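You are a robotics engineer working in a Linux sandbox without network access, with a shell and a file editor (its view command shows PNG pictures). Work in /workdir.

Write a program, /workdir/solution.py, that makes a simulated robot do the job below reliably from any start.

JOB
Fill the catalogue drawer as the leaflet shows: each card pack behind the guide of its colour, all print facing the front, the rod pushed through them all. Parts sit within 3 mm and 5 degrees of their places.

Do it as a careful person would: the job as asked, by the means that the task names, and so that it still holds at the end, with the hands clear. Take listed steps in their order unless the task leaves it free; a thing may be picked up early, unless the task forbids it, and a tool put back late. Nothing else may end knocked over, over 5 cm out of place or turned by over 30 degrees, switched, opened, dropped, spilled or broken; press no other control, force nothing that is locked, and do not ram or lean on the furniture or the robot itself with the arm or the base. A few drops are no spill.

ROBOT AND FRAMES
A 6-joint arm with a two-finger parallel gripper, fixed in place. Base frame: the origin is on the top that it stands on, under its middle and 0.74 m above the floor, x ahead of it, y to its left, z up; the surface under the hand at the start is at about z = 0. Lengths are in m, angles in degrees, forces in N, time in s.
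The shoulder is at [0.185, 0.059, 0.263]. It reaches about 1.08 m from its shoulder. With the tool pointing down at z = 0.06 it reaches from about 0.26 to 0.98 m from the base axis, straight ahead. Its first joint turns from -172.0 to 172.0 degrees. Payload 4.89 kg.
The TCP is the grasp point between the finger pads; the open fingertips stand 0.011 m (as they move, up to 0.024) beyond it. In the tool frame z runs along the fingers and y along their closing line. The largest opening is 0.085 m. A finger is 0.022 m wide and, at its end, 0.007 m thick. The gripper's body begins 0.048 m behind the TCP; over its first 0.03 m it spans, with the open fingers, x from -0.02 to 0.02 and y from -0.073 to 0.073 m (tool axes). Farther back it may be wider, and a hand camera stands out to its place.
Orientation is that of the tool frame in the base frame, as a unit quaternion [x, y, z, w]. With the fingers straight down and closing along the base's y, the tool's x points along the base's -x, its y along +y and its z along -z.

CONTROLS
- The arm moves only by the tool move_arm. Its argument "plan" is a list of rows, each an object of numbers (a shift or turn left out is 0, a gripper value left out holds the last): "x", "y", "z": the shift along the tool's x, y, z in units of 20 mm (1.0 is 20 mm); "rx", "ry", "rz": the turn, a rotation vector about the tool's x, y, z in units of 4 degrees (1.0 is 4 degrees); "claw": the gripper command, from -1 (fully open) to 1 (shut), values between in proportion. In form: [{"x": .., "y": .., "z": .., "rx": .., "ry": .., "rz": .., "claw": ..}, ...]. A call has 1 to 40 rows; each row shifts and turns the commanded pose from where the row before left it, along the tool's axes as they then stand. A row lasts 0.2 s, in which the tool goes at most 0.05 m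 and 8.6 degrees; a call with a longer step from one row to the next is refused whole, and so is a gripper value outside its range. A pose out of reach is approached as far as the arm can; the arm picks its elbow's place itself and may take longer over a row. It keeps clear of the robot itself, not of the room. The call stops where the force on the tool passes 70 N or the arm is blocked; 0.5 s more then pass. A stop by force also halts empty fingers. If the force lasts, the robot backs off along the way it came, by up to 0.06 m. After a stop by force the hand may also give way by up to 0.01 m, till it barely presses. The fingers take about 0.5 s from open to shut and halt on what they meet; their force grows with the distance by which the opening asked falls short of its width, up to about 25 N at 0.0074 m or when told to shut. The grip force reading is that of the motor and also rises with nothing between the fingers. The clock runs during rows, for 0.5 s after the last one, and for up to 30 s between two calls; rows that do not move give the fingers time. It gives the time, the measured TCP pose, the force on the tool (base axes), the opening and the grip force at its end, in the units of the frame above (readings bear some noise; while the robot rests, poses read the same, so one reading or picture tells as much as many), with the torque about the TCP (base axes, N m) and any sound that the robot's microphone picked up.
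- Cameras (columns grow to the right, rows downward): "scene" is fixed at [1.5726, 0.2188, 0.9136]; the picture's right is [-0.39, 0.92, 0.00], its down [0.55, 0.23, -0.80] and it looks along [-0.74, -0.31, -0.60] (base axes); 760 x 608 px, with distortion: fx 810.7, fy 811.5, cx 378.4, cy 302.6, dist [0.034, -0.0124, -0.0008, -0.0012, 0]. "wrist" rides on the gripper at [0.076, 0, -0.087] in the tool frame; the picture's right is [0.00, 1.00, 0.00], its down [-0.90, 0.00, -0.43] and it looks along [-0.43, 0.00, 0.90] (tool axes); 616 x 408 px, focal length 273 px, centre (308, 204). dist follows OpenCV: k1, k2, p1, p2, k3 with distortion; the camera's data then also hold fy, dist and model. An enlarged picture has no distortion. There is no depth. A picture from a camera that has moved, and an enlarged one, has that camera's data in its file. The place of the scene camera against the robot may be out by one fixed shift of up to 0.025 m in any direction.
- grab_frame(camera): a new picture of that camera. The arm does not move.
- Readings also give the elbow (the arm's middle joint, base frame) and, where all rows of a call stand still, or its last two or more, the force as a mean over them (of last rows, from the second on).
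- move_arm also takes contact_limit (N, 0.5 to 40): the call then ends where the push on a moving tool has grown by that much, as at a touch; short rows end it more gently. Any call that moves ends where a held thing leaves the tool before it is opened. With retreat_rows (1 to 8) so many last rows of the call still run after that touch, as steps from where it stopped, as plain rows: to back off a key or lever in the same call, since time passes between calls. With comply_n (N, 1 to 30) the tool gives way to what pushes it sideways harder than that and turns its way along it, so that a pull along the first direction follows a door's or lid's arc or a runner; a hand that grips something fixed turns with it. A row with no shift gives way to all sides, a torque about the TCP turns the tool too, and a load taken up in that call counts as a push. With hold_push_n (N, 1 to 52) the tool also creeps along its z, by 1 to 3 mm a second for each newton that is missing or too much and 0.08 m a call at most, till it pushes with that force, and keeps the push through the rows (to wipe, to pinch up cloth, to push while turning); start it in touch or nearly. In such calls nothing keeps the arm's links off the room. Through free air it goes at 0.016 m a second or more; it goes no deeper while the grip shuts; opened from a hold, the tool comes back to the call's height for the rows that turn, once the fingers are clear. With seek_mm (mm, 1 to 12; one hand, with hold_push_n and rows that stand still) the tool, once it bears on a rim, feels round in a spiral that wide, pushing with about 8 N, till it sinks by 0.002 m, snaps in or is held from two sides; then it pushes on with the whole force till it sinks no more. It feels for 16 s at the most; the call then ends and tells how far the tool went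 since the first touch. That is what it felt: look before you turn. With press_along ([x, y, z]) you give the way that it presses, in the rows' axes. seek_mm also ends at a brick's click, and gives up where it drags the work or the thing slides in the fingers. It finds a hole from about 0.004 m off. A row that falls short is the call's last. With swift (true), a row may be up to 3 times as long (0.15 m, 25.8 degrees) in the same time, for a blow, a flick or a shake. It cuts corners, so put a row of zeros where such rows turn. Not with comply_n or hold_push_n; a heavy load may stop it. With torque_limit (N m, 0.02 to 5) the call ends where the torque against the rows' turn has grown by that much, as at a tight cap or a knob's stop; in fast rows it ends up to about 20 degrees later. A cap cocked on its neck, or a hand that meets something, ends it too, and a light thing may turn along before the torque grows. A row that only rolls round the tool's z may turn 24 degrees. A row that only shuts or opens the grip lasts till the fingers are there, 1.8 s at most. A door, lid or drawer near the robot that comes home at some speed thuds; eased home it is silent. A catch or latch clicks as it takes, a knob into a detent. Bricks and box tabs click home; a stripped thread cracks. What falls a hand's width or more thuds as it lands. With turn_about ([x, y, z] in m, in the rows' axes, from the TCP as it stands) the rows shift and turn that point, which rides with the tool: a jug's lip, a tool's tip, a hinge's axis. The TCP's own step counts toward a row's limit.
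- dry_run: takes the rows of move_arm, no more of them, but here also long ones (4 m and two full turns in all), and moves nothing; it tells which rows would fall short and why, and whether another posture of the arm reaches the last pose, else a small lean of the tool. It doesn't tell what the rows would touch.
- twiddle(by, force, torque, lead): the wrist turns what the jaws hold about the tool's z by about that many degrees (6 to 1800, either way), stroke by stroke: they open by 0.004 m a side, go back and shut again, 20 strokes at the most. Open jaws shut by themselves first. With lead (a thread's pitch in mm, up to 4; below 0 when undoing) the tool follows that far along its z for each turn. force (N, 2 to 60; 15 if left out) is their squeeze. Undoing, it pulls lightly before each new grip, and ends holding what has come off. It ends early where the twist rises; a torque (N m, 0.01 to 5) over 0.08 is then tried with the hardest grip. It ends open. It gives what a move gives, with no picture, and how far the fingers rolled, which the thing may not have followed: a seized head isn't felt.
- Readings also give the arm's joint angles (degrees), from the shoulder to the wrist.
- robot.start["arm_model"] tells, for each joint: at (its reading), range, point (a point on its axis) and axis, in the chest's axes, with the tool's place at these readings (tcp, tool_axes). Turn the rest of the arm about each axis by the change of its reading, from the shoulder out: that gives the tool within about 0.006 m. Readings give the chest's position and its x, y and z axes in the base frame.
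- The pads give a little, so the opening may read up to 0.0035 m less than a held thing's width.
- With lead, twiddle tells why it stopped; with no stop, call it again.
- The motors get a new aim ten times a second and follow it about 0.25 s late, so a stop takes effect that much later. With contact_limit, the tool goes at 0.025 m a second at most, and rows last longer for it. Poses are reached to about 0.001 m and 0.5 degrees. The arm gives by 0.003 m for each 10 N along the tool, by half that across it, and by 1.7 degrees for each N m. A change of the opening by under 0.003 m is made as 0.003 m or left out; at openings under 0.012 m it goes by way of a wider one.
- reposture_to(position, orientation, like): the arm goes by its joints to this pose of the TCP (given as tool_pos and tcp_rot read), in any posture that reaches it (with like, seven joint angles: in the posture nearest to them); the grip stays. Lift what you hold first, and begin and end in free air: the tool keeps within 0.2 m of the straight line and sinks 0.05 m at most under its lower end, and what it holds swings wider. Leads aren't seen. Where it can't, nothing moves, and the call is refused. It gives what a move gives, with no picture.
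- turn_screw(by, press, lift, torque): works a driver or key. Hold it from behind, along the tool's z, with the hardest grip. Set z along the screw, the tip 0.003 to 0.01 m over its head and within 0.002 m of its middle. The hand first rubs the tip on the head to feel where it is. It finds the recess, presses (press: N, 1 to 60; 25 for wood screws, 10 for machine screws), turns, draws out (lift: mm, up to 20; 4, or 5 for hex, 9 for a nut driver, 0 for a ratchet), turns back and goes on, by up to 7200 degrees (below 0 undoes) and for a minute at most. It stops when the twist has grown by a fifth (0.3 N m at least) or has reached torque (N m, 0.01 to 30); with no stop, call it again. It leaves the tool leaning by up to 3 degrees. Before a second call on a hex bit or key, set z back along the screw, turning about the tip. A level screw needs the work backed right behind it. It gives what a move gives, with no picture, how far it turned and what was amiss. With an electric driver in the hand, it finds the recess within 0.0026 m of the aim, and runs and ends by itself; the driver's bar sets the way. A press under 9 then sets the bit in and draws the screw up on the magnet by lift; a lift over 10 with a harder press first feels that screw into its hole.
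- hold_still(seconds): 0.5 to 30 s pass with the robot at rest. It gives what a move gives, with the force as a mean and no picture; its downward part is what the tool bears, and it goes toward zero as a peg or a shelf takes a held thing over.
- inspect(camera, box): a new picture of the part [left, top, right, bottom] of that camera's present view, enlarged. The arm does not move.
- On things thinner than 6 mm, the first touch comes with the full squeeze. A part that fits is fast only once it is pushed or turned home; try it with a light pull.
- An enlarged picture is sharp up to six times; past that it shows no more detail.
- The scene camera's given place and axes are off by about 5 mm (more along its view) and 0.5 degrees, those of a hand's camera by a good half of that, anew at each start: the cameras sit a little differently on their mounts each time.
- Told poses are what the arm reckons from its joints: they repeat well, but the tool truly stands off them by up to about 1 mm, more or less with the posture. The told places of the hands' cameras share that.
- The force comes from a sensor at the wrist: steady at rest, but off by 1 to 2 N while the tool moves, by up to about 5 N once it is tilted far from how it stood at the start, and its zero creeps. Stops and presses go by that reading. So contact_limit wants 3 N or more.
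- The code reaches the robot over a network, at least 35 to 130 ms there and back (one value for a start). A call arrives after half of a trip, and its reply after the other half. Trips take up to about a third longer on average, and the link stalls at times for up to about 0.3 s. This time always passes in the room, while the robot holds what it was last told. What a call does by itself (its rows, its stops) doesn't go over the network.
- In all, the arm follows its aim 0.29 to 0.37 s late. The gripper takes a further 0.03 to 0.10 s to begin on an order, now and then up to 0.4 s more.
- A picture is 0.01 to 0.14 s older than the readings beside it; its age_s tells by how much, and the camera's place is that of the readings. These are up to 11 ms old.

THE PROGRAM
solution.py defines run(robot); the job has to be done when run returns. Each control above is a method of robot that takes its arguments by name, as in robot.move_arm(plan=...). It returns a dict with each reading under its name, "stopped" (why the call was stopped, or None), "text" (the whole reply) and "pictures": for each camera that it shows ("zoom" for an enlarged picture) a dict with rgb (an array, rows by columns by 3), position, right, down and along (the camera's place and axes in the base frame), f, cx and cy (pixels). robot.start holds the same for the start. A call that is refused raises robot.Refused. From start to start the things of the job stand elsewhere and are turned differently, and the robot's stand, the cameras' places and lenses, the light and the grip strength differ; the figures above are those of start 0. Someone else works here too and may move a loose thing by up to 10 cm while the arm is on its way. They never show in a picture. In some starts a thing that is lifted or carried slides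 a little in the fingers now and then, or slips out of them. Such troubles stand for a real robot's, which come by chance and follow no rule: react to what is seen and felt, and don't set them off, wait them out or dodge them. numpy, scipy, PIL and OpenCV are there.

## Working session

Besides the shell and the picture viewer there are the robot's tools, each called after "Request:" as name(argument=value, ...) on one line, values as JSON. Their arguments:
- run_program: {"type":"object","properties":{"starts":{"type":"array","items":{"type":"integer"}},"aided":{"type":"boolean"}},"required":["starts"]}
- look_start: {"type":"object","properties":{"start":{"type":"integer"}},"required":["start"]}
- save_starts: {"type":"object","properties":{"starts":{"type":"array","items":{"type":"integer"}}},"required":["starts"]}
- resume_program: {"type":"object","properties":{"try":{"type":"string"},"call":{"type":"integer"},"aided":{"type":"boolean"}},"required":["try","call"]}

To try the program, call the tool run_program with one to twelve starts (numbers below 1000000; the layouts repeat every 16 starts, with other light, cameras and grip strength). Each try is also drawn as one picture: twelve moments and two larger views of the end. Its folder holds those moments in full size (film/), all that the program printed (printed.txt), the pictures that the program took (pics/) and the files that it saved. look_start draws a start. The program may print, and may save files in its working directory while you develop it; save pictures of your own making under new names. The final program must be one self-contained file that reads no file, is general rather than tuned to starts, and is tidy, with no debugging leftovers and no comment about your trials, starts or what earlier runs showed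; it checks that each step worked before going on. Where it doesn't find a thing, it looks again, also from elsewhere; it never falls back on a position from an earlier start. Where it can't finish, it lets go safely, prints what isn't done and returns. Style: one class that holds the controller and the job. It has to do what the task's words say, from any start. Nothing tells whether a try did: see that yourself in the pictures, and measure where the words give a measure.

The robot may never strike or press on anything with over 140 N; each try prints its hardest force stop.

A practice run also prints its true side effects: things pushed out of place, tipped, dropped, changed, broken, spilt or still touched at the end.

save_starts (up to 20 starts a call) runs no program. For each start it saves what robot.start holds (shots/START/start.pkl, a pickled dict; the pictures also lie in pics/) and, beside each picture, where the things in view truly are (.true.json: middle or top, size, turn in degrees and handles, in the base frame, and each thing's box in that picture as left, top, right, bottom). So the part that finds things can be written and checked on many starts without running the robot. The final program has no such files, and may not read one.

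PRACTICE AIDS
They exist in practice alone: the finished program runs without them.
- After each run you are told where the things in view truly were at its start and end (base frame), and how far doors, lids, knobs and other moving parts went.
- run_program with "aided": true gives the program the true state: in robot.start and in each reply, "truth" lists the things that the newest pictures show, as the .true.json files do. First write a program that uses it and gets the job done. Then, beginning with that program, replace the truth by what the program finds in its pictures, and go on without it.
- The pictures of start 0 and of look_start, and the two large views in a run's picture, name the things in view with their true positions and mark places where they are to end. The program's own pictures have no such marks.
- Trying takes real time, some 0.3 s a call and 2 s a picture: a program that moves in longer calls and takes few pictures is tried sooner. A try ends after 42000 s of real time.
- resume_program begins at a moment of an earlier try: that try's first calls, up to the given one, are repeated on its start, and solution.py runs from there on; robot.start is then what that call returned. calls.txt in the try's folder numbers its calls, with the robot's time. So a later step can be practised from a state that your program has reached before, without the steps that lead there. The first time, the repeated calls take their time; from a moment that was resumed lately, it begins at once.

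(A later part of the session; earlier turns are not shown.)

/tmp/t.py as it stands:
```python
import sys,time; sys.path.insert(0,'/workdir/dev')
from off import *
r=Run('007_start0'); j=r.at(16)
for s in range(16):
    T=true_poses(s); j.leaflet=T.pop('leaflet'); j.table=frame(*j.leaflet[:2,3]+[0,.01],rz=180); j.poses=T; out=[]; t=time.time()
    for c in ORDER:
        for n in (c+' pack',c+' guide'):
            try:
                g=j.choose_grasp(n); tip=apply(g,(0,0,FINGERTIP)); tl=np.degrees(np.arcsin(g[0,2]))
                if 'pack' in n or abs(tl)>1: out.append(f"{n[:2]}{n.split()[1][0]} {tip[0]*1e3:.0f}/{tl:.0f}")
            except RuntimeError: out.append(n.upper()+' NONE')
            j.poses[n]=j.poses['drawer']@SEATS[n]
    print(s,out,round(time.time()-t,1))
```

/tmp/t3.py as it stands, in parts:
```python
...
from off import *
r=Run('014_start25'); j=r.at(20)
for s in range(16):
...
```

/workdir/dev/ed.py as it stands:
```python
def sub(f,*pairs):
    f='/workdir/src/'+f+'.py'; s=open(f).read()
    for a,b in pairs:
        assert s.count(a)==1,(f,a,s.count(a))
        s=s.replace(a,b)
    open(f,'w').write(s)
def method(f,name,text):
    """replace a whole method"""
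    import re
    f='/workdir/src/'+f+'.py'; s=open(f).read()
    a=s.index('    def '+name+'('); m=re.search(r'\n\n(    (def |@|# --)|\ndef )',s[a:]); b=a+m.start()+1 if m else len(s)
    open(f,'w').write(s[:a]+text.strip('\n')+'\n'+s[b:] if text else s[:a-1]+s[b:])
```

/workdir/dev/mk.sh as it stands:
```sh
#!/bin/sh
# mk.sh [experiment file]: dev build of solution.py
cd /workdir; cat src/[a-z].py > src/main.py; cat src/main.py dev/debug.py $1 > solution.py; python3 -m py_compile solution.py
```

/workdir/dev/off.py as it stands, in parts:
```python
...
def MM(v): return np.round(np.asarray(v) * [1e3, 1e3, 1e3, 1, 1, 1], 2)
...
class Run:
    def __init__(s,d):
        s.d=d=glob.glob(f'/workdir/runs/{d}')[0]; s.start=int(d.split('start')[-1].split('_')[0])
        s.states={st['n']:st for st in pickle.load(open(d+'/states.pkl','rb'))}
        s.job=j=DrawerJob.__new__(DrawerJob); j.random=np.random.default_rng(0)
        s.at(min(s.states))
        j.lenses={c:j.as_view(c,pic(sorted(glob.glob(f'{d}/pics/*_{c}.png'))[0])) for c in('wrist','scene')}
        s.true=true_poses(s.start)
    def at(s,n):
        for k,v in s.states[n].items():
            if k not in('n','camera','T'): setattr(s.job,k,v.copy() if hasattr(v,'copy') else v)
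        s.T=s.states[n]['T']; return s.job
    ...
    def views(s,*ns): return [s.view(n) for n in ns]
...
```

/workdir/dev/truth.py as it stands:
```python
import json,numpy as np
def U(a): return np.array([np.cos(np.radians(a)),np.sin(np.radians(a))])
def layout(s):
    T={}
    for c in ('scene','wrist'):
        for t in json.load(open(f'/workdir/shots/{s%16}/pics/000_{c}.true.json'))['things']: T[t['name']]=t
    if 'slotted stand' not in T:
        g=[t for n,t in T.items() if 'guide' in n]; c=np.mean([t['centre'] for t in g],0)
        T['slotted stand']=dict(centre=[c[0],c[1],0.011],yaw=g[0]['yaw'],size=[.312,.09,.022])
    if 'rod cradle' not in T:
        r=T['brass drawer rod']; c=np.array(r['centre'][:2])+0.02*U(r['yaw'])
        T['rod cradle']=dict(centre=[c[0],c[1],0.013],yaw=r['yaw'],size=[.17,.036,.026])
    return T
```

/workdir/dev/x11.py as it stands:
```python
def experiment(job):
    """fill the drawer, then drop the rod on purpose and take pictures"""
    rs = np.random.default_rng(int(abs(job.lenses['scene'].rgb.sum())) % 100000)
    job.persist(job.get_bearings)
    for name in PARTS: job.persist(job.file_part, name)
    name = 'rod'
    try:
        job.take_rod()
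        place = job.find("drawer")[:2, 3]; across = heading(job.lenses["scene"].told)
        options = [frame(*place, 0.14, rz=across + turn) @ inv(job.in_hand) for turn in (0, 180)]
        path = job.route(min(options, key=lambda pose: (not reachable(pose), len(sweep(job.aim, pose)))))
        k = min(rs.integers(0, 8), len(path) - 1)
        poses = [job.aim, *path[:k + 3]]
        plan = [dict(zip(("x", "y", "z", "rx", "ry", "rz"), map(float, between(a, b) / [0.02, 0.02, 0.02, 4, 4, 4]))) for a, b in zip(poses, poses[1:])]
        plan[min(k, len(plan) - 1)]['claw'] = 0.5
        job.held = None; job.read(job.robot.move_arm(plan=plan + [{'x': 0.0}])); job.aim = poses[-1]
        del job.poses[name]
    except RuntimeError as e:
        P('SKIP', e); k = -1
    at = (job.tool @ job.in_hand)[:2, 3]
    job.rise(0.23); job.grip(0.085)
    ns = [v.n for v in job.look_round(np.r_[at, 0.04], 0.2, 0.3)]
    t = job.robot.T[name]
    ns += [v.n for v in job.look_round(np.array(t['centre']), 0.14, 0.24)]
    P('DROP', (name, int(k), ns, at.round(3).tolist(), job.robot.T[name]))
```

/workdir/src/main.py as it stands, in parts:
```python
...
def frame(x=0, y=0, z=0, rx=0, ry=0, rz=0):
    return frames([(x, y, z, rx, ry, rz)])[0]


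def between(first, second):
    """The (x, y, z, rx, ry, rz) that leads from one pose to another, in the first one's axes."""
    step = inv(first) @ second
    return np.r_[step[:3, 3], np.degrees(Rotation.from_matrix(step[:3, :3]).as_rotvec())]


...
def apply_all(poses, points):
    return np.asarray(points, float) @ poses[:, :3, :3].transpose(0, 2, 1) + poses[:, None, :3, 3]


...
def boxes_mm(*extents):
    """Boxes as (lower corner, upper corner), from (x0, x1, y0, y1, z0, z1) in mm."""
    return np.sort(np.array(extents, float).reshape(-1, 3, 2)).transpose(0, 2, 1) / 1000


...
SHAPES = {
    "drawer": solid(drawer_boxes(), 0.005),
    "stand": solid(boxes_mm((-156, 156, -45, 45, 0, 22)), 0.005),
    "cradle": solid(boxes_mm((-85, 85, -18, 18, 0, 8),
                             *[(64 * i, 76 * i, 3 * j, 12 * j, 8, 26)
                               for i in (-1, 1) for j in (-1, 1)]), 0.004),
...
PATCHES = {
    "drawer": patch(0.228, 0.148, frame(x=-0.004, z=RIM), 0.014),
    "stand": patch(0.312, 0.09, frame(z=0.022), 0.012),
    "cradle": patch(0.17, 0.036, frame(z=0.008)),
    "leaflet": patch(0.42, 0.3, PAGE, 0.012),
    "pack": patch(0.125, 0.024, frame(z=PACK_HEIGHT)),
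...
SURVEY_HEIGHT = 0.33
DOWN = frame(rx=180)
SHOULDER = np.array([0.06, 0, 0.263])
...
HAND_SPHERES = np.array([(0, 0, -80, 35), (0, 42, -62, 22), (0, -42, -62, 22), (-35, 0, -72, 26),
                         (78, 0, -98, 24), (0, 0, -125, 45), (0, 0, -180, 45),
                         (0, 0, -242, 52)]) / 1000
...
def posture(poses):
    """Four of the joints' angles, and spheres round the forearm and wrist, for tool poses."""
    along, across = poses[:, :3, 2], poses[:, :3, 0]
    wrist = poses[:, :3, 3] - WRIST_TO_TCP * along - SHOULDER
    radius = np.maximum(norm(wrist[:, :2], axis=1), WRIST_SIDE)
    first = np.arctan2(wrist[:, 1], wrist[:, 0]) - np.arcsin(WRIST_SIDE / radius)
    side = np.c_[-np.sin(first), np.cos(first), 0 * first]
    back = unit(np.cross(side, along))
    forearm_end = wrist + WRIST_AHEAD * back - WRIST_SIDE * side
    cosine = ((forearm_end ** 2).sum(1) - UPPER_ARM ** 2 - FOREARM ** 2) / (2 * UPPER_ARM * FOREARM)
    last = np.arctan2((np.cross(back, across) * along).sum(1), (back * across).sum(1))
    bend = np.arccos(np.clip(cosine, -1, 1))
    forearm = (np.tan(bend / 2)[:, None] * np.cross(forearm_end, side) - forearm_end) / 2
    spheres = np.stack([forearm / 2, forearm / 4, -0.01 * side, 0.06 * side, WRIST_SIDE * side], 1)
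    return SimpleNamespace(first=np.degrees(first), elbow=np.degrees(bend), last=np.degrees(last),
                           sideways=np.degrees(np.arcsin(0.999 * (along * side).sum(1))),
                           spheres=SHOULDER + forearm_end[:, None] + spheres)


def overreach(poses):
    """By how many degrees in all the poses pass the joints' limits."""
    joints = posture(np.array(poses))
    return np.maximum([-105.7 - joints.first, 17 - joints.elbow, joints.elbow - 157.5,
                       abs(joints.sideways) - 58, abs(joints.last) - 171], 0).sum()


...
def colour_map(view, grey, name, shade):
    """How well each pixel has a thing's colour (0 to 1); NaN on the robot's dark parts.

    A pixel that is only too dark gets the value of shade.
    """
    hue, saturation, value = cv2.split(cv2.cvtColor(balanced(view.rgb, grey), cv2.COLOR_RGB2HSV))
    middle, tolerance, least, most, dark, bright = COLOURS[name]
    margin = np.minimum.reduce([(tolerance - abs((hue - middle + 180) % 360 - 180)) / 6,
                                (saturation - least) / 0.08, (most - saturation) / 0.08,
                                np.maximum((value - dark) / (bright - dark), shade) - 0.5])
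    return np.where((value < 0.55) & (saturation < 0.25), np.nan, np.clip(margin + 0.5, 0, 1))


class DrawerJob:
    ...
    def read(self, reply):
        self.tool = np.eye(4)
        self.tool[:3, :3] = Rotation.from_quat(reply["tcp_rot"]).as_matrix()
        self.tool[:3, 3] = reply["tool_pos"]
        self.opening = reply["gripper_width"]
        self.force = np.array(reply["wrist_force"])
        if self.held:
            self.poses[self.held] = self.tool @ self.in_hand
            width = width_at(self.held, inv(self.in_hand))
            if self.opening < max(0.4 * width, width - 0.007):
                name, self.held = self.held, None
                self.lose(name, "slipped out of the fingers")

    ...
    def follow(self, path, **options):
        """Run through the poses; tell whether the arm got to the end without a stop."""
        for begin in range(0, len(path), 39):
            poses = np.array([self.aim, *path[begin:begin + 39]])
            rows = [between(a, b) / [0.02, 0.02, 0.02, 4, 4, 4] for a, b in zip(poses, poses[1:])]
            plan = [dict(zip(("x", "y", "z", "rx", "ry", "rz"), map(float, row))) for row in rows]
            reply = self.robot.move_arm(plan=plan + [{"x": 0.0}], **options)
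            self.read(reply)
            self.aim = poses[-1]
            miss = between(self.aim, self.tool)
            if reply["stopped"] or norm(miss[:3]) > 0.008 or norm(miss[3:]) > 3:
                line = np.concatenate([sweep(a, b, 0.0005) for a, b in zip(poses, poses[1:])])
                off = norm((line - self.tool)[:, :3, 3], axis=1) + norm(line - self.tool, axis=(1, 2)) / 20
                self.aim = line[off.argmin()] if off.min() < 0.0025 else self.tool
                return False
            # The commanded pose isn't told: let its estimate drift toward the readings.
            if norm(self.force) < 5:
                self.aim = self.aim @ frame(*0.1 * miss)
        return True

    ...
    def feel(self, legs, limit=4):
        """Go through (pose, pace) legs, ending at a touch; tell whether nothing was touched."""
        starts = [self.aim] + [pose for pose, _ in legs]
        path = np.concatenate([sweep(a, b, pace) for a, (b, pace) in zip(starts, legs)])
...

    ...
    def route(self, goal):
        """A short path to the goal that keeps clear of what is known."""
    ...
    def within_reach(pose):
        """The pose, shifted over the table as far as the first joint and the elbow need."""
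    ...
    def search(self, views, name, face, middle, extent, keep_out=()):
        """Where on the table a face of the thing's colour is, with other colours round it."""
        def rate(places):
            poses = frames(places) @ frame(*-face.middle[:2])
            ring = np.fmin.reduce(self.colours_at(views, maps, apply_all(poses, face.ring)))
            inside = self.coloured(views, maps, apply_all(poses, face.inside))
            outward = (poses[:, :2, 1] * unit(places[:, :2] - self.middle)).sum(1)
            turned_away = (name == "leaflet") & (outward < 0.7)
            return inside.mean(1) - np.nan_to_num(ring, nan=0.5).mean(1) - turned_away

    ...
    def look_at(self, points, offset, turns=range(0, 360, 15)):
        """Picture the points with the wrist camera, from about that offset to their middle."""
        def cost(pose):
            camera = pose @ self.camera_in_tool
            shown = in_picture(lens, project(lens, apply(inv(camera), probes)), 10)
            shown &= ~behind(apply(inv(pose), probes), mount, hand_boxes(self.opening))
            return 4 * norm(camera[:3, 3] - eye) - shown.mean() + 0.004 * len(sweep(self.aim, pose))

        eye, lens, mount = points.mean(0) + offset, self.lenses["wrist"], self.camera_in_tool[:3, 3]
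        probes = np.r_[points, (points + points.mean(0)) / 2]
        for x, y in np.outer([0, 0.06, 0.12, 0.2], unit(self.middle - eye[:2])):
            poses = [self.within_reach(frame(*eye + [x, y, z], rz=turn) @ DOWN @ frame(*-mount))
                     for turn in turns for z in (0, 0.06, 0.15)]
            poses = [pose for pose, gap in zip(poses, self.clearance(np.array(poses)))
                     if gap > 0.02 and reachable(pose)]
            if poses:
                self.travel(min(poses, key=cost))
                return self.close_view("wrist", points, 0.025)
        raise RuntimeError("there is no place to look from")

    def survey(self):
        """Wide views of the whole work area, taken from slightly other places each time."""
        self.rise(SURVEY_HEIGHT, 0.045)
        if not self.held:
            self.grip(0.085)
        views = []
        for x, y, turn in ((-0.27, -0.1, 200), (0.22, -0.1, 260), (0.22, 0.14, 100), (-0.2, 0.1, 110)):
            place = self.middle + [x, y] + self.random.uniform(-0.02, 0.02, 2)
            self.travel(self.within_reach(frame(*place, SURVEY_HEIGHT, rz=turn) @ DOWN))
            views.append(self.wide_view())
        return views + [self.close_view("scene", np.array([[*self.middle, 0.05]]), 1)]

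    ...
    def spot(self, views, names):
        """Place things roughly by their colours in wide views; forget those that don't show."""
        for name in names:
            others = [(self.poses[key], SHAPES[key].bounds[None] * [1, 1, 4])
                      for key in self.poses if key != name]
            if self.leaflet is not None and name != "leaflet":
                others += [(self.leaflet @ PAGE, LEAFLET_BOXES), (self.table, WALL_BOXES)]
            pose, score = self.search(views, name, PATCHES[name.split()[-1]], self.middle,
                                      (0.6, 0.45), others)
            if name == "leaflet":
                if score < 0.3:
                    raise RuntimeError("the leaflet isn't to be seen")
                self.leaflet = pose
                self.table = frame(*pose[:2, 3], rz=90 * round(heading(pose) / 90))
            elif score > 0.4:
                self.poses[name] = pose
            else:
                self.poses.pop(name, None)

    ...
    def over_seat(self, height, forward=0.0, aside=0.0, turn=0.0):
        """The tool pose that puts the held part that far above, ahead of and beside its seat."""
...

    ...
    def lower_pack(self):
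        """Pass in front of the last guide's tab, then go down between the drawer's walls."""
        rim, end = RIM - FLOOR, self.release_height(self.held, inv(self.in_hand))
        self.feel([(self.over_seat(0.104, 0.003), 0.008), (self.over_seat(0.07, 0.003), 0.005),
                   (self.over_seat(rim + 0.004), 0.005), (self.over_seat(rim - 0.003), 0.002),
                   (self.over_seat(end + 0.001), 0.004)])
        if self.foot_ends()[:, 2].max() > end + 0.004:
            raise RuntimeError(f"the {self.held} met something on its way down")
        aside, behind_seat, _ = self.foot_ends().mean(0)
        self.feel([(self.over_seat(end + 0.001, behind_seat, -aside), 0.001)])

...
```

```bash
cd /workdir && cat > dev/leaf.py <<'E'
import sys,re; sys.path.insert(0,'/workdir/dev')
from off import *
from multiprocessing import Pool
def one(d):
    d=os.path.basename(d); r=Run(d); ns=sorted(r.states); j=r.at(ns[11]); V=r.views(*ns[:5]); T=r.true['leaflet']
    j.poses={'drawer':j.poses['drawer']}; j.leaflet=None; out=[]
    for ko in ([],[(T,boxes_mm((-130,130,-110,110,-100,400)))]):
        p,s=j.search(V,'leaflet',PATCHES['leaflet'],j.middle,(.6,.45),[(j.poses['drawer'],SHAPES['drawer'].bounds[None]*[1,1,4])]+ko)
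        out+=[round(float(s),2),MM(between(T,p))[[0,1,5]].round().tolist()]
    return (round(out[0]-out[2],2),d,*out)
D={d.split('start')[1]:d for d in sorted(glob.glob('/workdir/runs/0[234]*')) if os.path.exists(d+'/states.pkl') and '> get_bearings' in open(d+'/log.txt').read()[:200]}
with Pool(2) as p: R=sorted(p.map(one,D.values()))
print(len(R),abs(np.array([r[3] for r in R])).max(0),min(r[2] for r in R),max(r[4] for r in R))
for r in R[:8]: print(*r)
E
OMP_NUM_THREADS=1 python3 dev/leaf.py
```

```text
40 [29. 24.  4.] 0.37 0.49
0.06 039_start88 0.45 [-2.0, 10.0, -3.0] 0.39 [40.0, 74.0, -31.0]
0.07 024_start38 0.42 [29.0, 21.0, -2.0] 0.35 [135.0, 24.0, 0.0]
0.08 024_start32 0.44 [17.0, 15.0, -1.0] 0.36 [72.0, 133.0, 0.0]
0.08 028_start60 0.48 [-4.0, 11.0, -3.0] 0.4 [32.0, 123.0, -43.0]
0.08 029_start66 0.37 [0.0, 11.0, -0.0] 0.29 [62.0, 14.0, 1.0]
0.08 039_start39 0.43 [21.0, 24.0, -0.0] 0.35 [57.0, 101.0, -36.0]
0.08 039_start91 0.41 [-7.0, 10.0, 2.0] 0.33 [143.0, 30.0, -39.0]
0.09 028_start58 0.57 [5.0, 13.0, -0.0] 0.48 [-4.0, 25.0, -7.0]
```

```bash
cd /workdir && cat > /tmp/e.py <<'E'
import sys; sys.path.insert(0,'/workdir/dev')
from ed import *
sub('a',('''    return np.where((value < 0.55)''','''    if name == "leaflet":
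        margin = cv2.morphologyEx(margin, cv2.MORPH_CLOSE, np.ones((25, 25)))
    return np.where((value < 0.55)'''),
('''            turned_away = (name == "leaflet") & (outward < 0.7)
''','''            turned_away = (name == "leaflet") & ((outward < 0.7) | ((places[:, 5] + 15) % 90 > 30))
'''),
('''                           sideways=np.degrees''','''                           camera_gap=norm(np.cross(camera, side), axis=1),
                           sideways=np.degrees'''),
('''    radius = np.maximum(norm(wrist''','''    camera = apply_all(poses, HAND_SPHERES[4:5, :3])[:, 0] - SHOULDER
    radius = np.maximum(norm(wrist'''),
('''abs(joints.last) - 171], 0).sum()''','''abs(joints.last) - 171,
                       25 - 200 * joints.camera_gap], 0).sum()'''),
('''        self.force = np.array(reply["wrist_force"])
''','''        self.force = np.array(reply["wrist_force"])
        self.stopped = reply.get("stopped")
'''),('''if reply["stopped"] or norm''','''if self.stopped or norm'''))
method('a','travel','''
    def travel(self, goal, exactly=True):
        """Go to the goal; once the arm has met something unforeseen, it goes slowly for good."""
        arrived = self.follow(self.route(goal))
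        if self.stopped:
            self.pace = 0.01
            raise RuntimeError("the arm was stopped on its way")
        if exactly and not arrived:
            raise RuntimeError("the arm fell short of its goal")
''')
sub('b',("self.travel(min(poses, key=cost))","self.travel(min(poses, key=cost), exactly=False)"),
("            self.travel(self.within_reach(frame(*place, SURVEY_HEIGHT, rz=turn) @ DOWN))","            pose = frame(*place, SURVEY_HEIGHT, rz=turn) @ DOWN\n            self.travel(self.within_reach(pose), exactly=False)"))
sub('c',('''        self.feel([(self.over_seat(end + 0.001, behind_seat, -aside), 0.001)])''','''        if np.hypot(aside, behind_seat) > 0.0006:
            self.feel([(self.over_seat(end + 0.001, behind_seat, -aside), 0.001)])'''))
E
python3 /tmp/e.py; OMP_NUM_THREADS=1 python3 dev/leaf.py; sed -i 's/j=r.at(16)/j=r.at(16); j.pace=.045/; s/except RuntimeError: out/except (RuntimeError,TypeError): out/' /tmp/t.py; sed -i 's/j=r.at(20)/j=r.at(20); j.pace=.045/' /tmp/t3.py; cp /tmp/t.py /tmp/t3.py dev/; python3 dev/t.py | grep -c NONE; python3 dev/t3.py
```

```text
40 [11. 20.  5.] 0.46 0.73
0.0 029_start74 0.65 [4.0, 15.0, -1.0] 0.65 [-0.0, 14.0, -2.0]
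0.0 039_start83 0.62 [-6.0, 3.0, -1.0] 0.62 [6.0, 11.0, -1.0]
0.02 020_start21 0.57 [9.0, 11.0, -1.0] 0.55 [3.0, 10.0, -1.0]
0.02 024_start35 0.6 [7.0, 8.0, -3.0] 0.58 [8.0, 10.0, -3.0]
0.02 028_start53 0.67 [-1.0, 10.0, -1.0] 0.65 [5.0, 4.0, -3.0]
0.03 020_start16 0.76 [-4.0, 3.0, -2.0] 0.73 [1.0, 7.0, -3.0]
0.03 028_start58 0.71 [9.0, 13.0, -2.0] 0.68 [-6.0, 10.0, -2.0]
0.04 039_start82 0.56 [7.0, 14.0, -3.0] 0.52 [0.0, 17.0, -0.0]
0
0 0 [(2, 5, -1), 78, (58, 0, -1), 156, (124, 0, -1), 222, (124, -10, -1), 226] [26, 27, ('way', 5), 34, 32, 14] 6.4
1 -6 [(10, 5, -1), 87, (82, 0, -1), 180, (124, -10, -1), 226] [22, 27, ('way', 7), 35, 32] 5.2
2 -18 [(42, 20, 1), 72, (124, 20, 1), 153, (82, 0, -1), 180, (124, 0, -1), 222, (124, -10, -1), 226] [22, 23, ('way', 5), 28, 35, 32, 14] 4.4
3 16 [(34, 25, 1), 57, (124, -10, -1), 226] [6, 24, ('way', 7), 31] 7.7
4 -6 [(2, 5, -1), 78, (82, 0, -1), 180, (124, -10, -1), 226] [19, 27, ('way', 5), 35, 32] 4.0
5 -10 [(18, 0, -1), 117, (124, 0, -1), 222, (124, -10, -1), 226] [32, 27, ('way', 7), 32, 14] 5.2
6 0 [(42, 20, 1), 72, (124, 20, 1), 153, (124, 0, -1), 222, (124, -10, -1), 226] [20, 26, ('way', 7), 30, 32, 14] 4.2
7 -4 [(42, 20, 1), 72, (124, -10, -1), 226] [11, 26, ('way', 7), 11] 4.6
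8 2 [(10, 5, -1), 87, (124, -10, -1), 226] [21, 26, ('way', 7), 31] 7.9
9 -14 [(26, 5, -1), 102, (124, -10, -1), 226] [23, 26, ('way', 7), 31] 5.2
10 0 [(2, 5, -1), 78, (82, 0, -1), 180, (124, -10, -1), 226] [24, 27, ('way', 7), 35, 32] 4.9
11 -6 [(18, 0, -1), 114, (124, -10, -1), 226] [5, 26, ('way', 7), 24] 5.0
12 18 [(34, 20, 1), 63, (124, -10, -1), 226] [13, 25, ('way', 7), 31] 4.4
13 -12 [(34, 5, -1), 111, (124, -10, -1), 226] [23, 26, ('way', 7), 31] 5.2
14 -4 [(18, 0, -1), 117, (124, 0, -1), 222, (124, -10, -1), 226] [23, 27, ('way', 7), 32, 14] 5.0
15 -20 [(42, 15, 1), 78, (70, 0, -1), 168, (124, 0, -1), 222, (124, -10, -1), 226] [32, 26, ('way', 7), 35, 32, 14] 4.7
```

```bash
cd /workdir && sed -i 's/rs.integers(0, 8)/rs.integers(0, 5)/' dev/x11.py; sed -i "s/self.job=j=DrawerJob/XX/; s/j.random=np.random.default_rng(0)$/j.random=np.random.default_rng(0); j.pace=.045; j.stopped=None/" dev/off.py; dev/mk.sh dev/x11.py
```

```text
(no output)
```

Request:
run_program(starts=[61,80,82,83,84,85,88,91], aided=true)

```text
start 61: the program ran to its end; ended at 706 s after 406 calls; force stops 0; side effects: none; picture: runs/041_start61/film.png
truly, at the start (base frame, m): catalogue drawer middle [0.517, -0.359, 0.044], turned 175.0 degrees; green card pack middle [0.721, -0.367, 0.038], turned -172.0 degrees; green guide board middle [0.104, -0.393, 0.053], turned -175.0 degrees; pink card pack middle [0.834, -0.161, 0.038], turned -43.0 degrees; pink guide board middle [0.261, -0.349, 0.053], turned -175.0 degrees; yellow card pack middle [0.731, -0.42, 0.038], turned -177.0 degrees; yellow guide board middle [0.266, -0.409, 0.053], turned -175.0 degrees; blue card pack middle [0.884, -0.448, 0.038], turned 173.0 degrees; blue guide board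 middle [0.101, -0.363, 0.053], turned -175.0 degrees; white card pack middle [0.661, -0.153, 0.038], turned -173.0 degrees; white guide board middle [0.106, -0.423, 0.053], turned -175.0 degrees; orange card pack middle [0.915, -0.304, 0.038], turned -162.0 degrees; orange guide board middle [0.263, -0.379, 0.053], turned -175.0 degrees; brass drawer rod middle [0.317, -0.155, 0.022], turned -147.0 degrees; rod cradle middle [0.3, -0.166, 0.013], turned -147.0 degrees
truly, at the end (base frame, m): catalogue drawer middle [0.514, -0.341, 0.044], turned 167.0 degrees; green card pack middle [0.444, -0.326, 0.044], turned -103.0 degrees; green guide board middle [0.427, -0.322, 0.054], turned -103.0 degrees; pink card pack middle [0.476, -0.333, 0.044], turned -102.0 degrees; pink guide board middle [0.459, -0.329, 0.054], turned -103.0 degrees; yellow card pack middle [0.509, -0.34, 0.044], turned -103.0 degrees; yellow guide board middle [0.492, -0.337, 0.054], turned -103.0 degrees; blue card pack middle [0.54, -0.347, 0.044], turned -103.0 degrees; blue guide board middle [0.524, -0.343, 0.054], turned -103.0 degrees; white card pack middle [0.573, -0.354, 0.044], turned -103.0 degrees; white guide board middle [0.556, -0.351, 0.054], turned -103.0 degrees; orange card pack middle [0.604, -0.362, 0.044], turned -103.0 degrees; orange guide board middle [0.589, -0.359, 0.054], turned -103.0 degrees; brass drawer rod middle [0.378, -0.21, 0.005], turned -134.0 degrees; rod cradle middle [0.3, -0.166, 0.013], turned -147.0 degrees; leaflet middle [0.49, -0.58, 0.133], turned 178.0 degrees
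Trying again: the green guide slipped out of the fingers.

start 80: the program ran to its end; ended at 608 s after 346 calls; force stops 0; side effects: none; picture: runs/041_start80/film.png
truly, at the start (base frame, m): catalogue drawer middle [0.495, -0.215, 0.044], turned 180.0 degrees; green card pack middle [0.719, -0.214, 0.038], turned -180.0 degrees; green guide board middle [0.118, -0.299, 0.053], turned -178.0 degrees; pink card pack middle [0.86, -0.043, 0.038], turned 143.0 degrees; pink guide board middle [0.277, -0.263, 0.053], turned -178.0 degrees; yellow card pack middle [0.746, -0.355, 0.038], turned 166.0 degrees; yellow guide board middle [0.279, -0.323, 0.053], turned -178.0 degrees; blue card pack middle [0.921, -0.413, 0.038], turned 158.0 degrees; blue guide board middle [0.117, -0.269, 0.053], turned -178.0 degrees; white card pack middle [0.573, -0.096, 0.038], turned -11.0 degrees; white guide board middle [0.119, -0.329, 0.053], turned -178.0 degrees; orange card pack middle [0.922, -0.194, 0.038], turned 146.0 degrees; orange guide board middle [0.278, -0.293, 0.053], turned -178.0 degrees; brass drawer rod middle [0.352, -0.052, 0.022], turned 167.0 degrees; leaflet middle [0.546, -0.515, 0.133], turned -178.0 degrees; slotted stand middle [0.198, -0.296, 0.011], turned -178.0 degrees
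truly, at the end (base frame, m): catalogue drawer middle [0.495, -0.215, 0.044], turned 180.0 degrees; green card pack middle [0.422, -0.214, 0.044], turned -90.0 degrees; green guide board middle [0.407, -0.214, 0.054], turned -90.0 degrees; pink card pack middle [0.457, -0.215, 0.044], turned -90.0 degrees; pink guide board middle [0.441, -0.215, 0.054], turned -90.0 degrees; yellow card pack middle [0.489, -0.215, 0.044], turned -90.0 degrees; yellow guide board middle [0.473, -0.216, 0.054], turned -90.0 degrees; blue card pack middle [0.522, -0.216, 0.044], turned -90.0 degrees; blue guide board middle [0.507, -0.215, 0.054], turned -90.0 degrees; white card pack middle [0.555, -0.215, 0.044], turned -89.0 degrees; white guide board middle [0.539, -0.215, 0.054], turned -90.0 degrees; orange card pack middle [0.588, -0.216, 0.044], turned -90.0 degrees; orange guide board middle [0.571, -0.215, 0.054], turned -90.0 degrees; brass drawer rod middle [0.353, -0.051, 0.022], turned 167.0 degrees; rod cradle middle [0.332, -0.046, 0.013], turned 167.0 degrees; slotted stand middle [0.198, -0.296, 0.011], turned -178.0 degrees

start 82: the program ran to its end; ended at 655 s after 368 calls; force stops 0; side effects: none; picture: runs/041_start82/film.png
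truly, at the start (base frame, m): catalogue drawer middle [0.462, -0.297, 0.044], turned 176.0 degrees; green card pack middle [0.677, -0.296, 0.038], turned 165.0 degrees; green guide board middle [0.081, -0.295, 0.053], turned 178.0 degrees; pink card pack middle [0.85, -0.113, 0.038], turned 58.0 degrees; pink guide board middle [0.242, -0.272, 0.053], turned 178.0 degrees; yellow card pack middle [0.667, -0.383, 0.038], turned 178.0 degrees; yellow guide board middle [0.239, -0.332, 0.053], turned 178.0 degrees; blue card pack middle [0.927, -0.363, 0.038], turned 170.0 degrees; blue guide board middle [0.082, -0.265, 0.053], turned 178.0 degrees; white card pack middle [0.681, -0.103, 0.038], turned 162.0 degrees; white guide board middle [0.079, -0.325, 0.053], turned 178.0 degrees; orange card pack middle [0.755, -0.204, 0.038], turned -176.0 degrees; orange guide board middle [0.24, -0.302, 0.053], turned 178.0 degrees; brass drawer rod middle [0.329, -0.045, 0.022], turned -156.0 degrees; leaflet middle [0.621, -0.535, 0.133], turned -175.0 degrees
truly, at the end (base frame, m): catalogue drawer middle [0.459, -0.269, 0.044], turned 164.0 degrees; green card pack middle [0.39, -0.251, 0.044], turned -106.0 degrees; green guide board middle [0.374, -0.246, 0.054], turned -106.0 degrees; pink card pack middle [0.421, -0.26, 0.044], turned -106.0 degrees; pink guide board middle [0.405, -0.255, 0.054], turned -106.0 degrees; yellow card pack middle [0.454, -0.268, 0.044], turned -106.0 degrees; yellow guide board middle [0.436, -0.264, 0.054], turned -106.0 degrees; blue card pack middle [0.484, -0.277, 0.044], turned -106.0 degrees; blue guide board middle [0.469, -0.272, 0.054], turned -106.0 degrees; white card pack middle [0.517, -0.286, 0.044], turned -106.0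 degrees; white guide board middle [0.5, -0.282, 0.054], turned -106.0 degrees; orange card pack middle [0.549, -0.295, 0.044], turned -106.0 degrees; orange guide board middle [0.533, -0.291, 0.054], turned -106.0 degrees; brass drawer rod middle [0.356, -0.097, 0.005], turned -157.0 degrees; rod cradle middle [0.31, -0.053, 0.013], turned -156.0 degrees; slotted stand middle [0.16, -0.299, 0.011], turned 178.0 degrees

start 83: the program ran to its end; ended at 647 s after 368 calls; force stops 0; side effects: none; picture: runs/041_start83/film.png
truly, at the start (base frame, m): catalogue drawer middle [0.436, -0.288, 0.044], turned -171.0 degrees; green card pack middle [0.669, -0.295, 0.038], turned -179.0 degrees; green guide board middle [0.018, -0.324, 0.053], turned -176.0 degrees; pink card pack middle [0.787, -0.119, 0.038], turned 147.0 degrees; pink guide board middle [0.176, -0.283, 0.053], turned -176.0 degrees; yellow card pack middle [0.636, -0.382, 0.038], turned 125.0 degrees; yellow guide board middle [0.18, -0.343, 0.053], turned -176.0 degrees; blue card pack middle [0.777, -0.443, 0.038], turned 156.0 degrees; blue guide board middle [0.016, -0.294, 0.053], turned -176.0 degrees; white card pack middle [0.51, -0.072, 0.038], turned -144.0 degrees; white guide board middle [0.02, -0.353, 0.053], turned -176.0 degrees; orange card pack middle [0.817, -0.34, 0.038], turned 149.0 degrees; orange guide board middle [0.178, -0.313, 0.053], turned -176.0 degrees; brass drawer rod middle [0.26, -0.132, 0.022], turned -164.0 degrees
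truly, at the end (base frame, m): catalogue drawer middle [0.436, -0.314, 0.044], turned -159.0 degrees; green card pack middle [0.369, -0.339, 0.044], turned -70.0 degrees; green guide board middle [0.353, -0.344, 0.054], turned -70.0 degrees; pink card pack middle [0.399, -0.327, 0.044], turned -70.0 degrees; pink guide board middle [0.384, -0.332, 0.054], turned -69.0 degrees; yellow card pack middle [0.431, -0.316, 0.044], turned -69.0 degrees; yellow guide board middle [0.415, -0.321, 0.054], turned -70.0 degrees; blue card pack middle [0.462, -0.304, 0.044], turned -69.0 degrees; blue guide board middle [0.446, -0.309, 0.054], turned -69.0 degrees; white card pack middle [0.493, -0.293, 0.044], turned -70.0 degrees; white guide board middle [0.477, -0.297, 0.054], turned -69.0 degrees; orange card pack middle [0.525, -0.281, 0.044], turned -69.0 degrees; orange guide board middle [0.509, -0.287, 0.054], turned -69.0 degrees; brass drawer rod middle [0.335, -0.136, 0.01], turned -175.0 degrees; rod cradle middle [0.241, -0.137, 0.013], turned -164.0 degrees; slotted stand middle [0.098, -0.318, 0.011], turned -176.0 degrees

start 84: the program ran to its end; ended at 777 s after 433 calls; force stops 0; side effects: none; picture: runs/041_start84/film.png
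truly, at the start (base frame, m): catalogue drawer middle [0.5, -0.284, 0.044], turned 177.0 degrees; green card pack middle [0.731, -0.289, 0.038], turned 176.0 degrees; green guide board middle [0.116, -0.293, 0.053], turned 165.0 degrees; pink card pack middle [0.84, -0.071, 0.038], turned -68.0 degrees; pink guide board middle [0.279, -0.307, 0.053], turned 165.0 degrees; yellow card pack middle [0.7, -0.364, 0.038], turned 179.0 degrees; yellow guide board middle [0.263, -0.365, 0.053], turned 165.0 degrees; blue card pack middle [0.853, -0.461, 0.038], turned 18.0 degrees; blue guide board middle [0.124, -0.264, 0.053], turned 165.0 degrees; white card pack middle [0.713, -0.196, 0.038], turned 176.0 degrees; white guide board middle [0.108, -0.322, 0.053], turned 165.0 degrees; orange card pack middle [0.904, -0.247, 0.038], turned -175.0 degrees; orange guide board middle [0.271, -0.336, 0.053], turned 165.0 degrees; brass drawer rod middle [0.334, -0.037, 0.022], turned 157.0 degrees; rod cradle middle [0.316, -0.029, 0.013], turned 157.0 degrees
truly, at the end (base frame, m): catalogue drawer middle [0.496, -0.272, 0.044], turned 172.0 degrees; green card pack middle [0.425, -0.263, 0.044], turned -98.0 degrees; green guide board middle [0.409, -0.26, 0.054], turned -98.0 degrees; pink card pack middle [0.459, -0.267, 0.044], turned -98.0 degrees; pink guide board middle [0.441, -0.265, 0.054], turned -98.0 degrees; yellow card pack middle [0.491, -0.271, 0.044], turned -97.0 degrees; yellow guide board middle [0.474, -0.27, 0.054], turned -98.0 degrees; blue card pack middle [0.523, -0.275, 0.044], turned -98.0 degrees; blue guide board middle [0.507, -0.274, 0.054], turned -98.0 degrees; white card pack middle [0.556, -0.282, 0.044], turned -99.0 degrees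; white guide board middle [0.539, -0.278, 0.054], turned -98.0 degrees; orange card pack middle [0.589, -0.286, 0.044], turned -98.0 degrees; orange guide board middle [0.573, -0.285, 0.054], turned -98.0 degrees; brass drawer rod middle [0.335, -0.036, 0.022], turned 157.0 degrees; rod cradle middle [0.316, -0.028, 0.013], turned 157.0 degrees; slotted stand middle [0.194, -0.314, 0.011], turned 165.0 degrees

start 85: the program ran to its end; ended at 663 s after 373 calls; force stops 0; side effects: none; picture: runs/041_start85/film.png
truly, at the start (base frame, m): catalogue drawer middle [0.486, -0.33, 0.044], turned 175.0 degrees; green card pack middle [0.752, -0.359, 0.038], turned -179.0 degrees; green guide board middle [0.102, -0.348, 0.053], turned 178.0 degrees; pink card pack middle [0.828, -0.147, 0.038], turned -17.0 degrees; pink guide board middle [0.263, -0.324, 0.053], turned 178.0 degrees; yellow card pack middle [0.736, -0.412, 0.038], turned 174.0 degrees; yellow guide board middle [0.261, -0.384, 0.053], turned 178.0 degrees; blue card pack middle [0.888, -0.5, 0.038], turned -178.0 degrees; blue guide board middle [0.103, -0.318, 0.053], turned 178.0 degrees; white card pack middle [0.717, -0.241, 0.038], turned 36.0 degrees; white guide board middle [0.101, -0.378, 0.053], turned 178.0 degrees; orange card pack middle [0.897, -0.324, 0.038], turned 13.0 degrees; orange guide board middle [0.262, -0.354, 0.053], turned 178.0 degrees; brass drawer rod middle [0.369, -0.134, 0.022], turned 158.0 degrees; rod cradle middle [0.35, -0.126, 0.013], turned 158.0 degrees
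truly, at the end (base frame, m): catalogue drawer middle [0.483, -0.315, 0.044], turned 168.0 degrees; green card pack middle [0.412, -0.301, 0.044], turned -102.0 degrees; green guide board middle [0.396, -0.298, 0.054], turned -102.0 degrees; pink card pack middle [0.444, -0.307, 0.044], turned -101.0 degrees; pink guide board middle [0.428, -0.304, 0.054], turned -102.0 degrees; yellow card pack middle [0.477, -0.314, 0.044], turned -102.0 degrees; yellow guide board middle [0.46, -0.311, 0.054], turned -102.0 degrees; blue card pack middle [0.511, -0.321, 0.044], turned -102.0 degrees; blue guide board middle [0.493, -0.317, 0.054], turned -102.0 degrees; white card pack middle [0.542, -0.328, 0.044], turned -102.0 degrees; white guide board middle [0.525, -0.324, 0.054], turned -102.0 degrees; orange card pack middle [0.575, -0.333, 0.044], turned -101.0 degrees; orange guide board middle [0.558, -0.331, 0.054], turned -102.0 degrees; brass drawer rod middle [0.399, -0.212, 0.005], turned -177.0 degrees; rod cradle middle [0.35, -0.126, 0.013], turned 158.0 degrees; leaflet middle [0.483, -0.601, 0.133], turned -179.0 degrees
Trying again: the blue pack met something on its way down.

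start 88: the program ran to its end; ended at 621 s after 355 calls; force stops 0; side effects: none; picture: runs/041_start88/film.png
truly, at the start (base frame, m): catalogue drawer middle [0.434, -0.346, 0.044], turned -168.0 degrees; green card pack middle [0.65, -0.328, 0.038], turned -177.0 degrees; green guide board middle [0.002, -0.33, 0.053], turned -177.0 degrees; pink card pack middle [0.776, -0.162, 0.038], turned -168.0 degrees; pink guide board middle [0.16, -0.291, 0.053], turned -177.0 degrees; yellow card pack middle [0.712, -0.427, 0.038], turned -81.0 degrees; yellow guide board middle [0.163, -0.351, 0.053], turned -177.0 degrees; blue card pack middle [0.835, -0.456, 0.038], turned 167.0 degrees; blue guide board middle [0.0, -0.3, 0.053], turned -177.0 degrees; white card pack middle [0.574, -0.146, 0.038], turned 146.0 degrees; white guide board middle [0.003, -0.36, 0.053], turned -177.0 degrees; orange card pack middle [0.856, -0.263, 0.038], turned -161.0 degrees; orange guide board middle [0.161, -0.321, 0.053], turned -177.0 degrees; brass drawer rod middle [0.332, -0.07, 0.022], turned 168.0 degrees; leaflet middle [0.489, -0.61, 0.133], turned 178.0 degrees; rod cradle middle [0.313, -0.065, 0.013], turned 168.0 degrees
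truly, at the end (base frame, m): catalogue drawer middle [0.434, -0.348, 0.044], turned -167.0 degrees; green card pack middle [0.363, -0.363, 0.044], turned -78.0 degrees; green guide board middle [0.347, -0.367, 0.054], turned -77.0 degrees; pink card pack middle [0.395, -0.357, 0.044], turned -77.0 degrees; pink guide board middle [0.379, -0.36, 0.054], turned -77.0 degrees; yellow card pack middle [0.427, -0.349, 0.044], turned -77.0 degrees; yellow guide board middle [0.412, -0.353, 0.054], turned -77.0 degrees; blue card pack middle [0.461, -0.343, 0.044], turned -77.0 degrees; blue guide board middle [0.444, -0.346, 0.054], turned -77.0 degrees; white card pack middle [0.493, -0.335, 0.044], turned -77.0 degrees; white guide board middle [0.476, -0.339, 0.054], turned -77.0 degrees; orange card pack middle [0.525, -0.328, 0.044], turned -77.0 degrees; orange guide board middle [0.509, -0.332, 0.054], turned -77.0 degrees; brass drawer rod middle [0.339, -0.106, 0.01], turned -176.0 degrees; rod cradle middle [0.313, -0.066, 0.013], turned 168.0 degrees; slotted stand middle [0.082, -0.326, 0.011], turned -177.0 degrees

start 91: the program ran to its end; ended at 651 s after 356 calls; force stops 0; side effects: none; picture: runs/041_start91/film.png
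truly, at the start (base frame, m): catalogue drawer middle [0.436, -0.365, 0.044], turned -179.0 degrees; green card pack middle [0.661, -0.366, 0.038], turned 175.0 degrees; green guide board middle [0.031, -0.438, 0.053], turned -177.0 degrees; pink card pack middle [0.811, -0.204, 0.038], turned -154.0 degrees; pink guide board middle [0.189, -0.399, 0.053], turned -177.0 degrees; yellow card pack middle [0.641, -0.413, 0.038], turned -180.0 degrees; yellow guide board middle [0.193, -0.459, 0.053], turned -177.0 degrees; blue card pack middle [0.831, -0.478, 0.038], turned 165.0 degrees; blue guide board middle [0.03, -0.408, 0.053], turned -177.0 degrees; white card pack middle [0.553, -0.175, 0.038], turned 82.0 degrees; white guide board middle [0.033, -0.468, 0.053], turned -177.0 degrees; orange card pack middle [0.849, -0.335, 0.038], turned 32.0 degrees; orange guide board middle [0.191, -0.429, 0.053], turned -177.0 degrees; brass drawer rod middle [0.269, -0.227, 0.022], turned 173.0 degrees
truly, at the end (base frame, m): catalogue drawer middle [0.434, -0.358, 0.044], turned 178.0 degrees; green card pack middle [0.361, -0.356, 0.044], turned -92.0 degrees; green guide board middle [0.345, -0.357, 0.054], turned -92.0 degrees; pink card pack middle [0.394, -0.358, 0.044], turned -92.0 degrees; pink guide board middle [0.379, -0.358, 0.054], turned -92.0 degrees; yellow card pack middle [0.428, -0.359, 0.044], turned -92.0 degrees; yellow guide board middle [0.411, -0.359, 0.054], turned -92.0 degrees; blue card pack middle [0.461, -0.361, 0.044], turned -92.0 degrees; blue guide board middle [0.444, -0.36, 0.054], turned -92.0 degrees; white card pack middle [0.494, -0.361, 0.044], turned -92.0 degrees; white guide board middle [0.477, -0.361, 0.054],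 turned -92.0 degrees; orange card pack middle [0.527, -0.361, 0.044], turned -92.0 degrees; orange guide board middle [0.51, -0.361, 0.054], turned -92.0 degrees; brass drawer rod middle [0.319, -0.226, 0.029], turned 170.0 degrees; rod cradle middle [0.249, -0.224, 0.013], turned 173.0 degrees; slotted stand middle [0.111, -0.433, 0.011], turned -177.0 degrees
```

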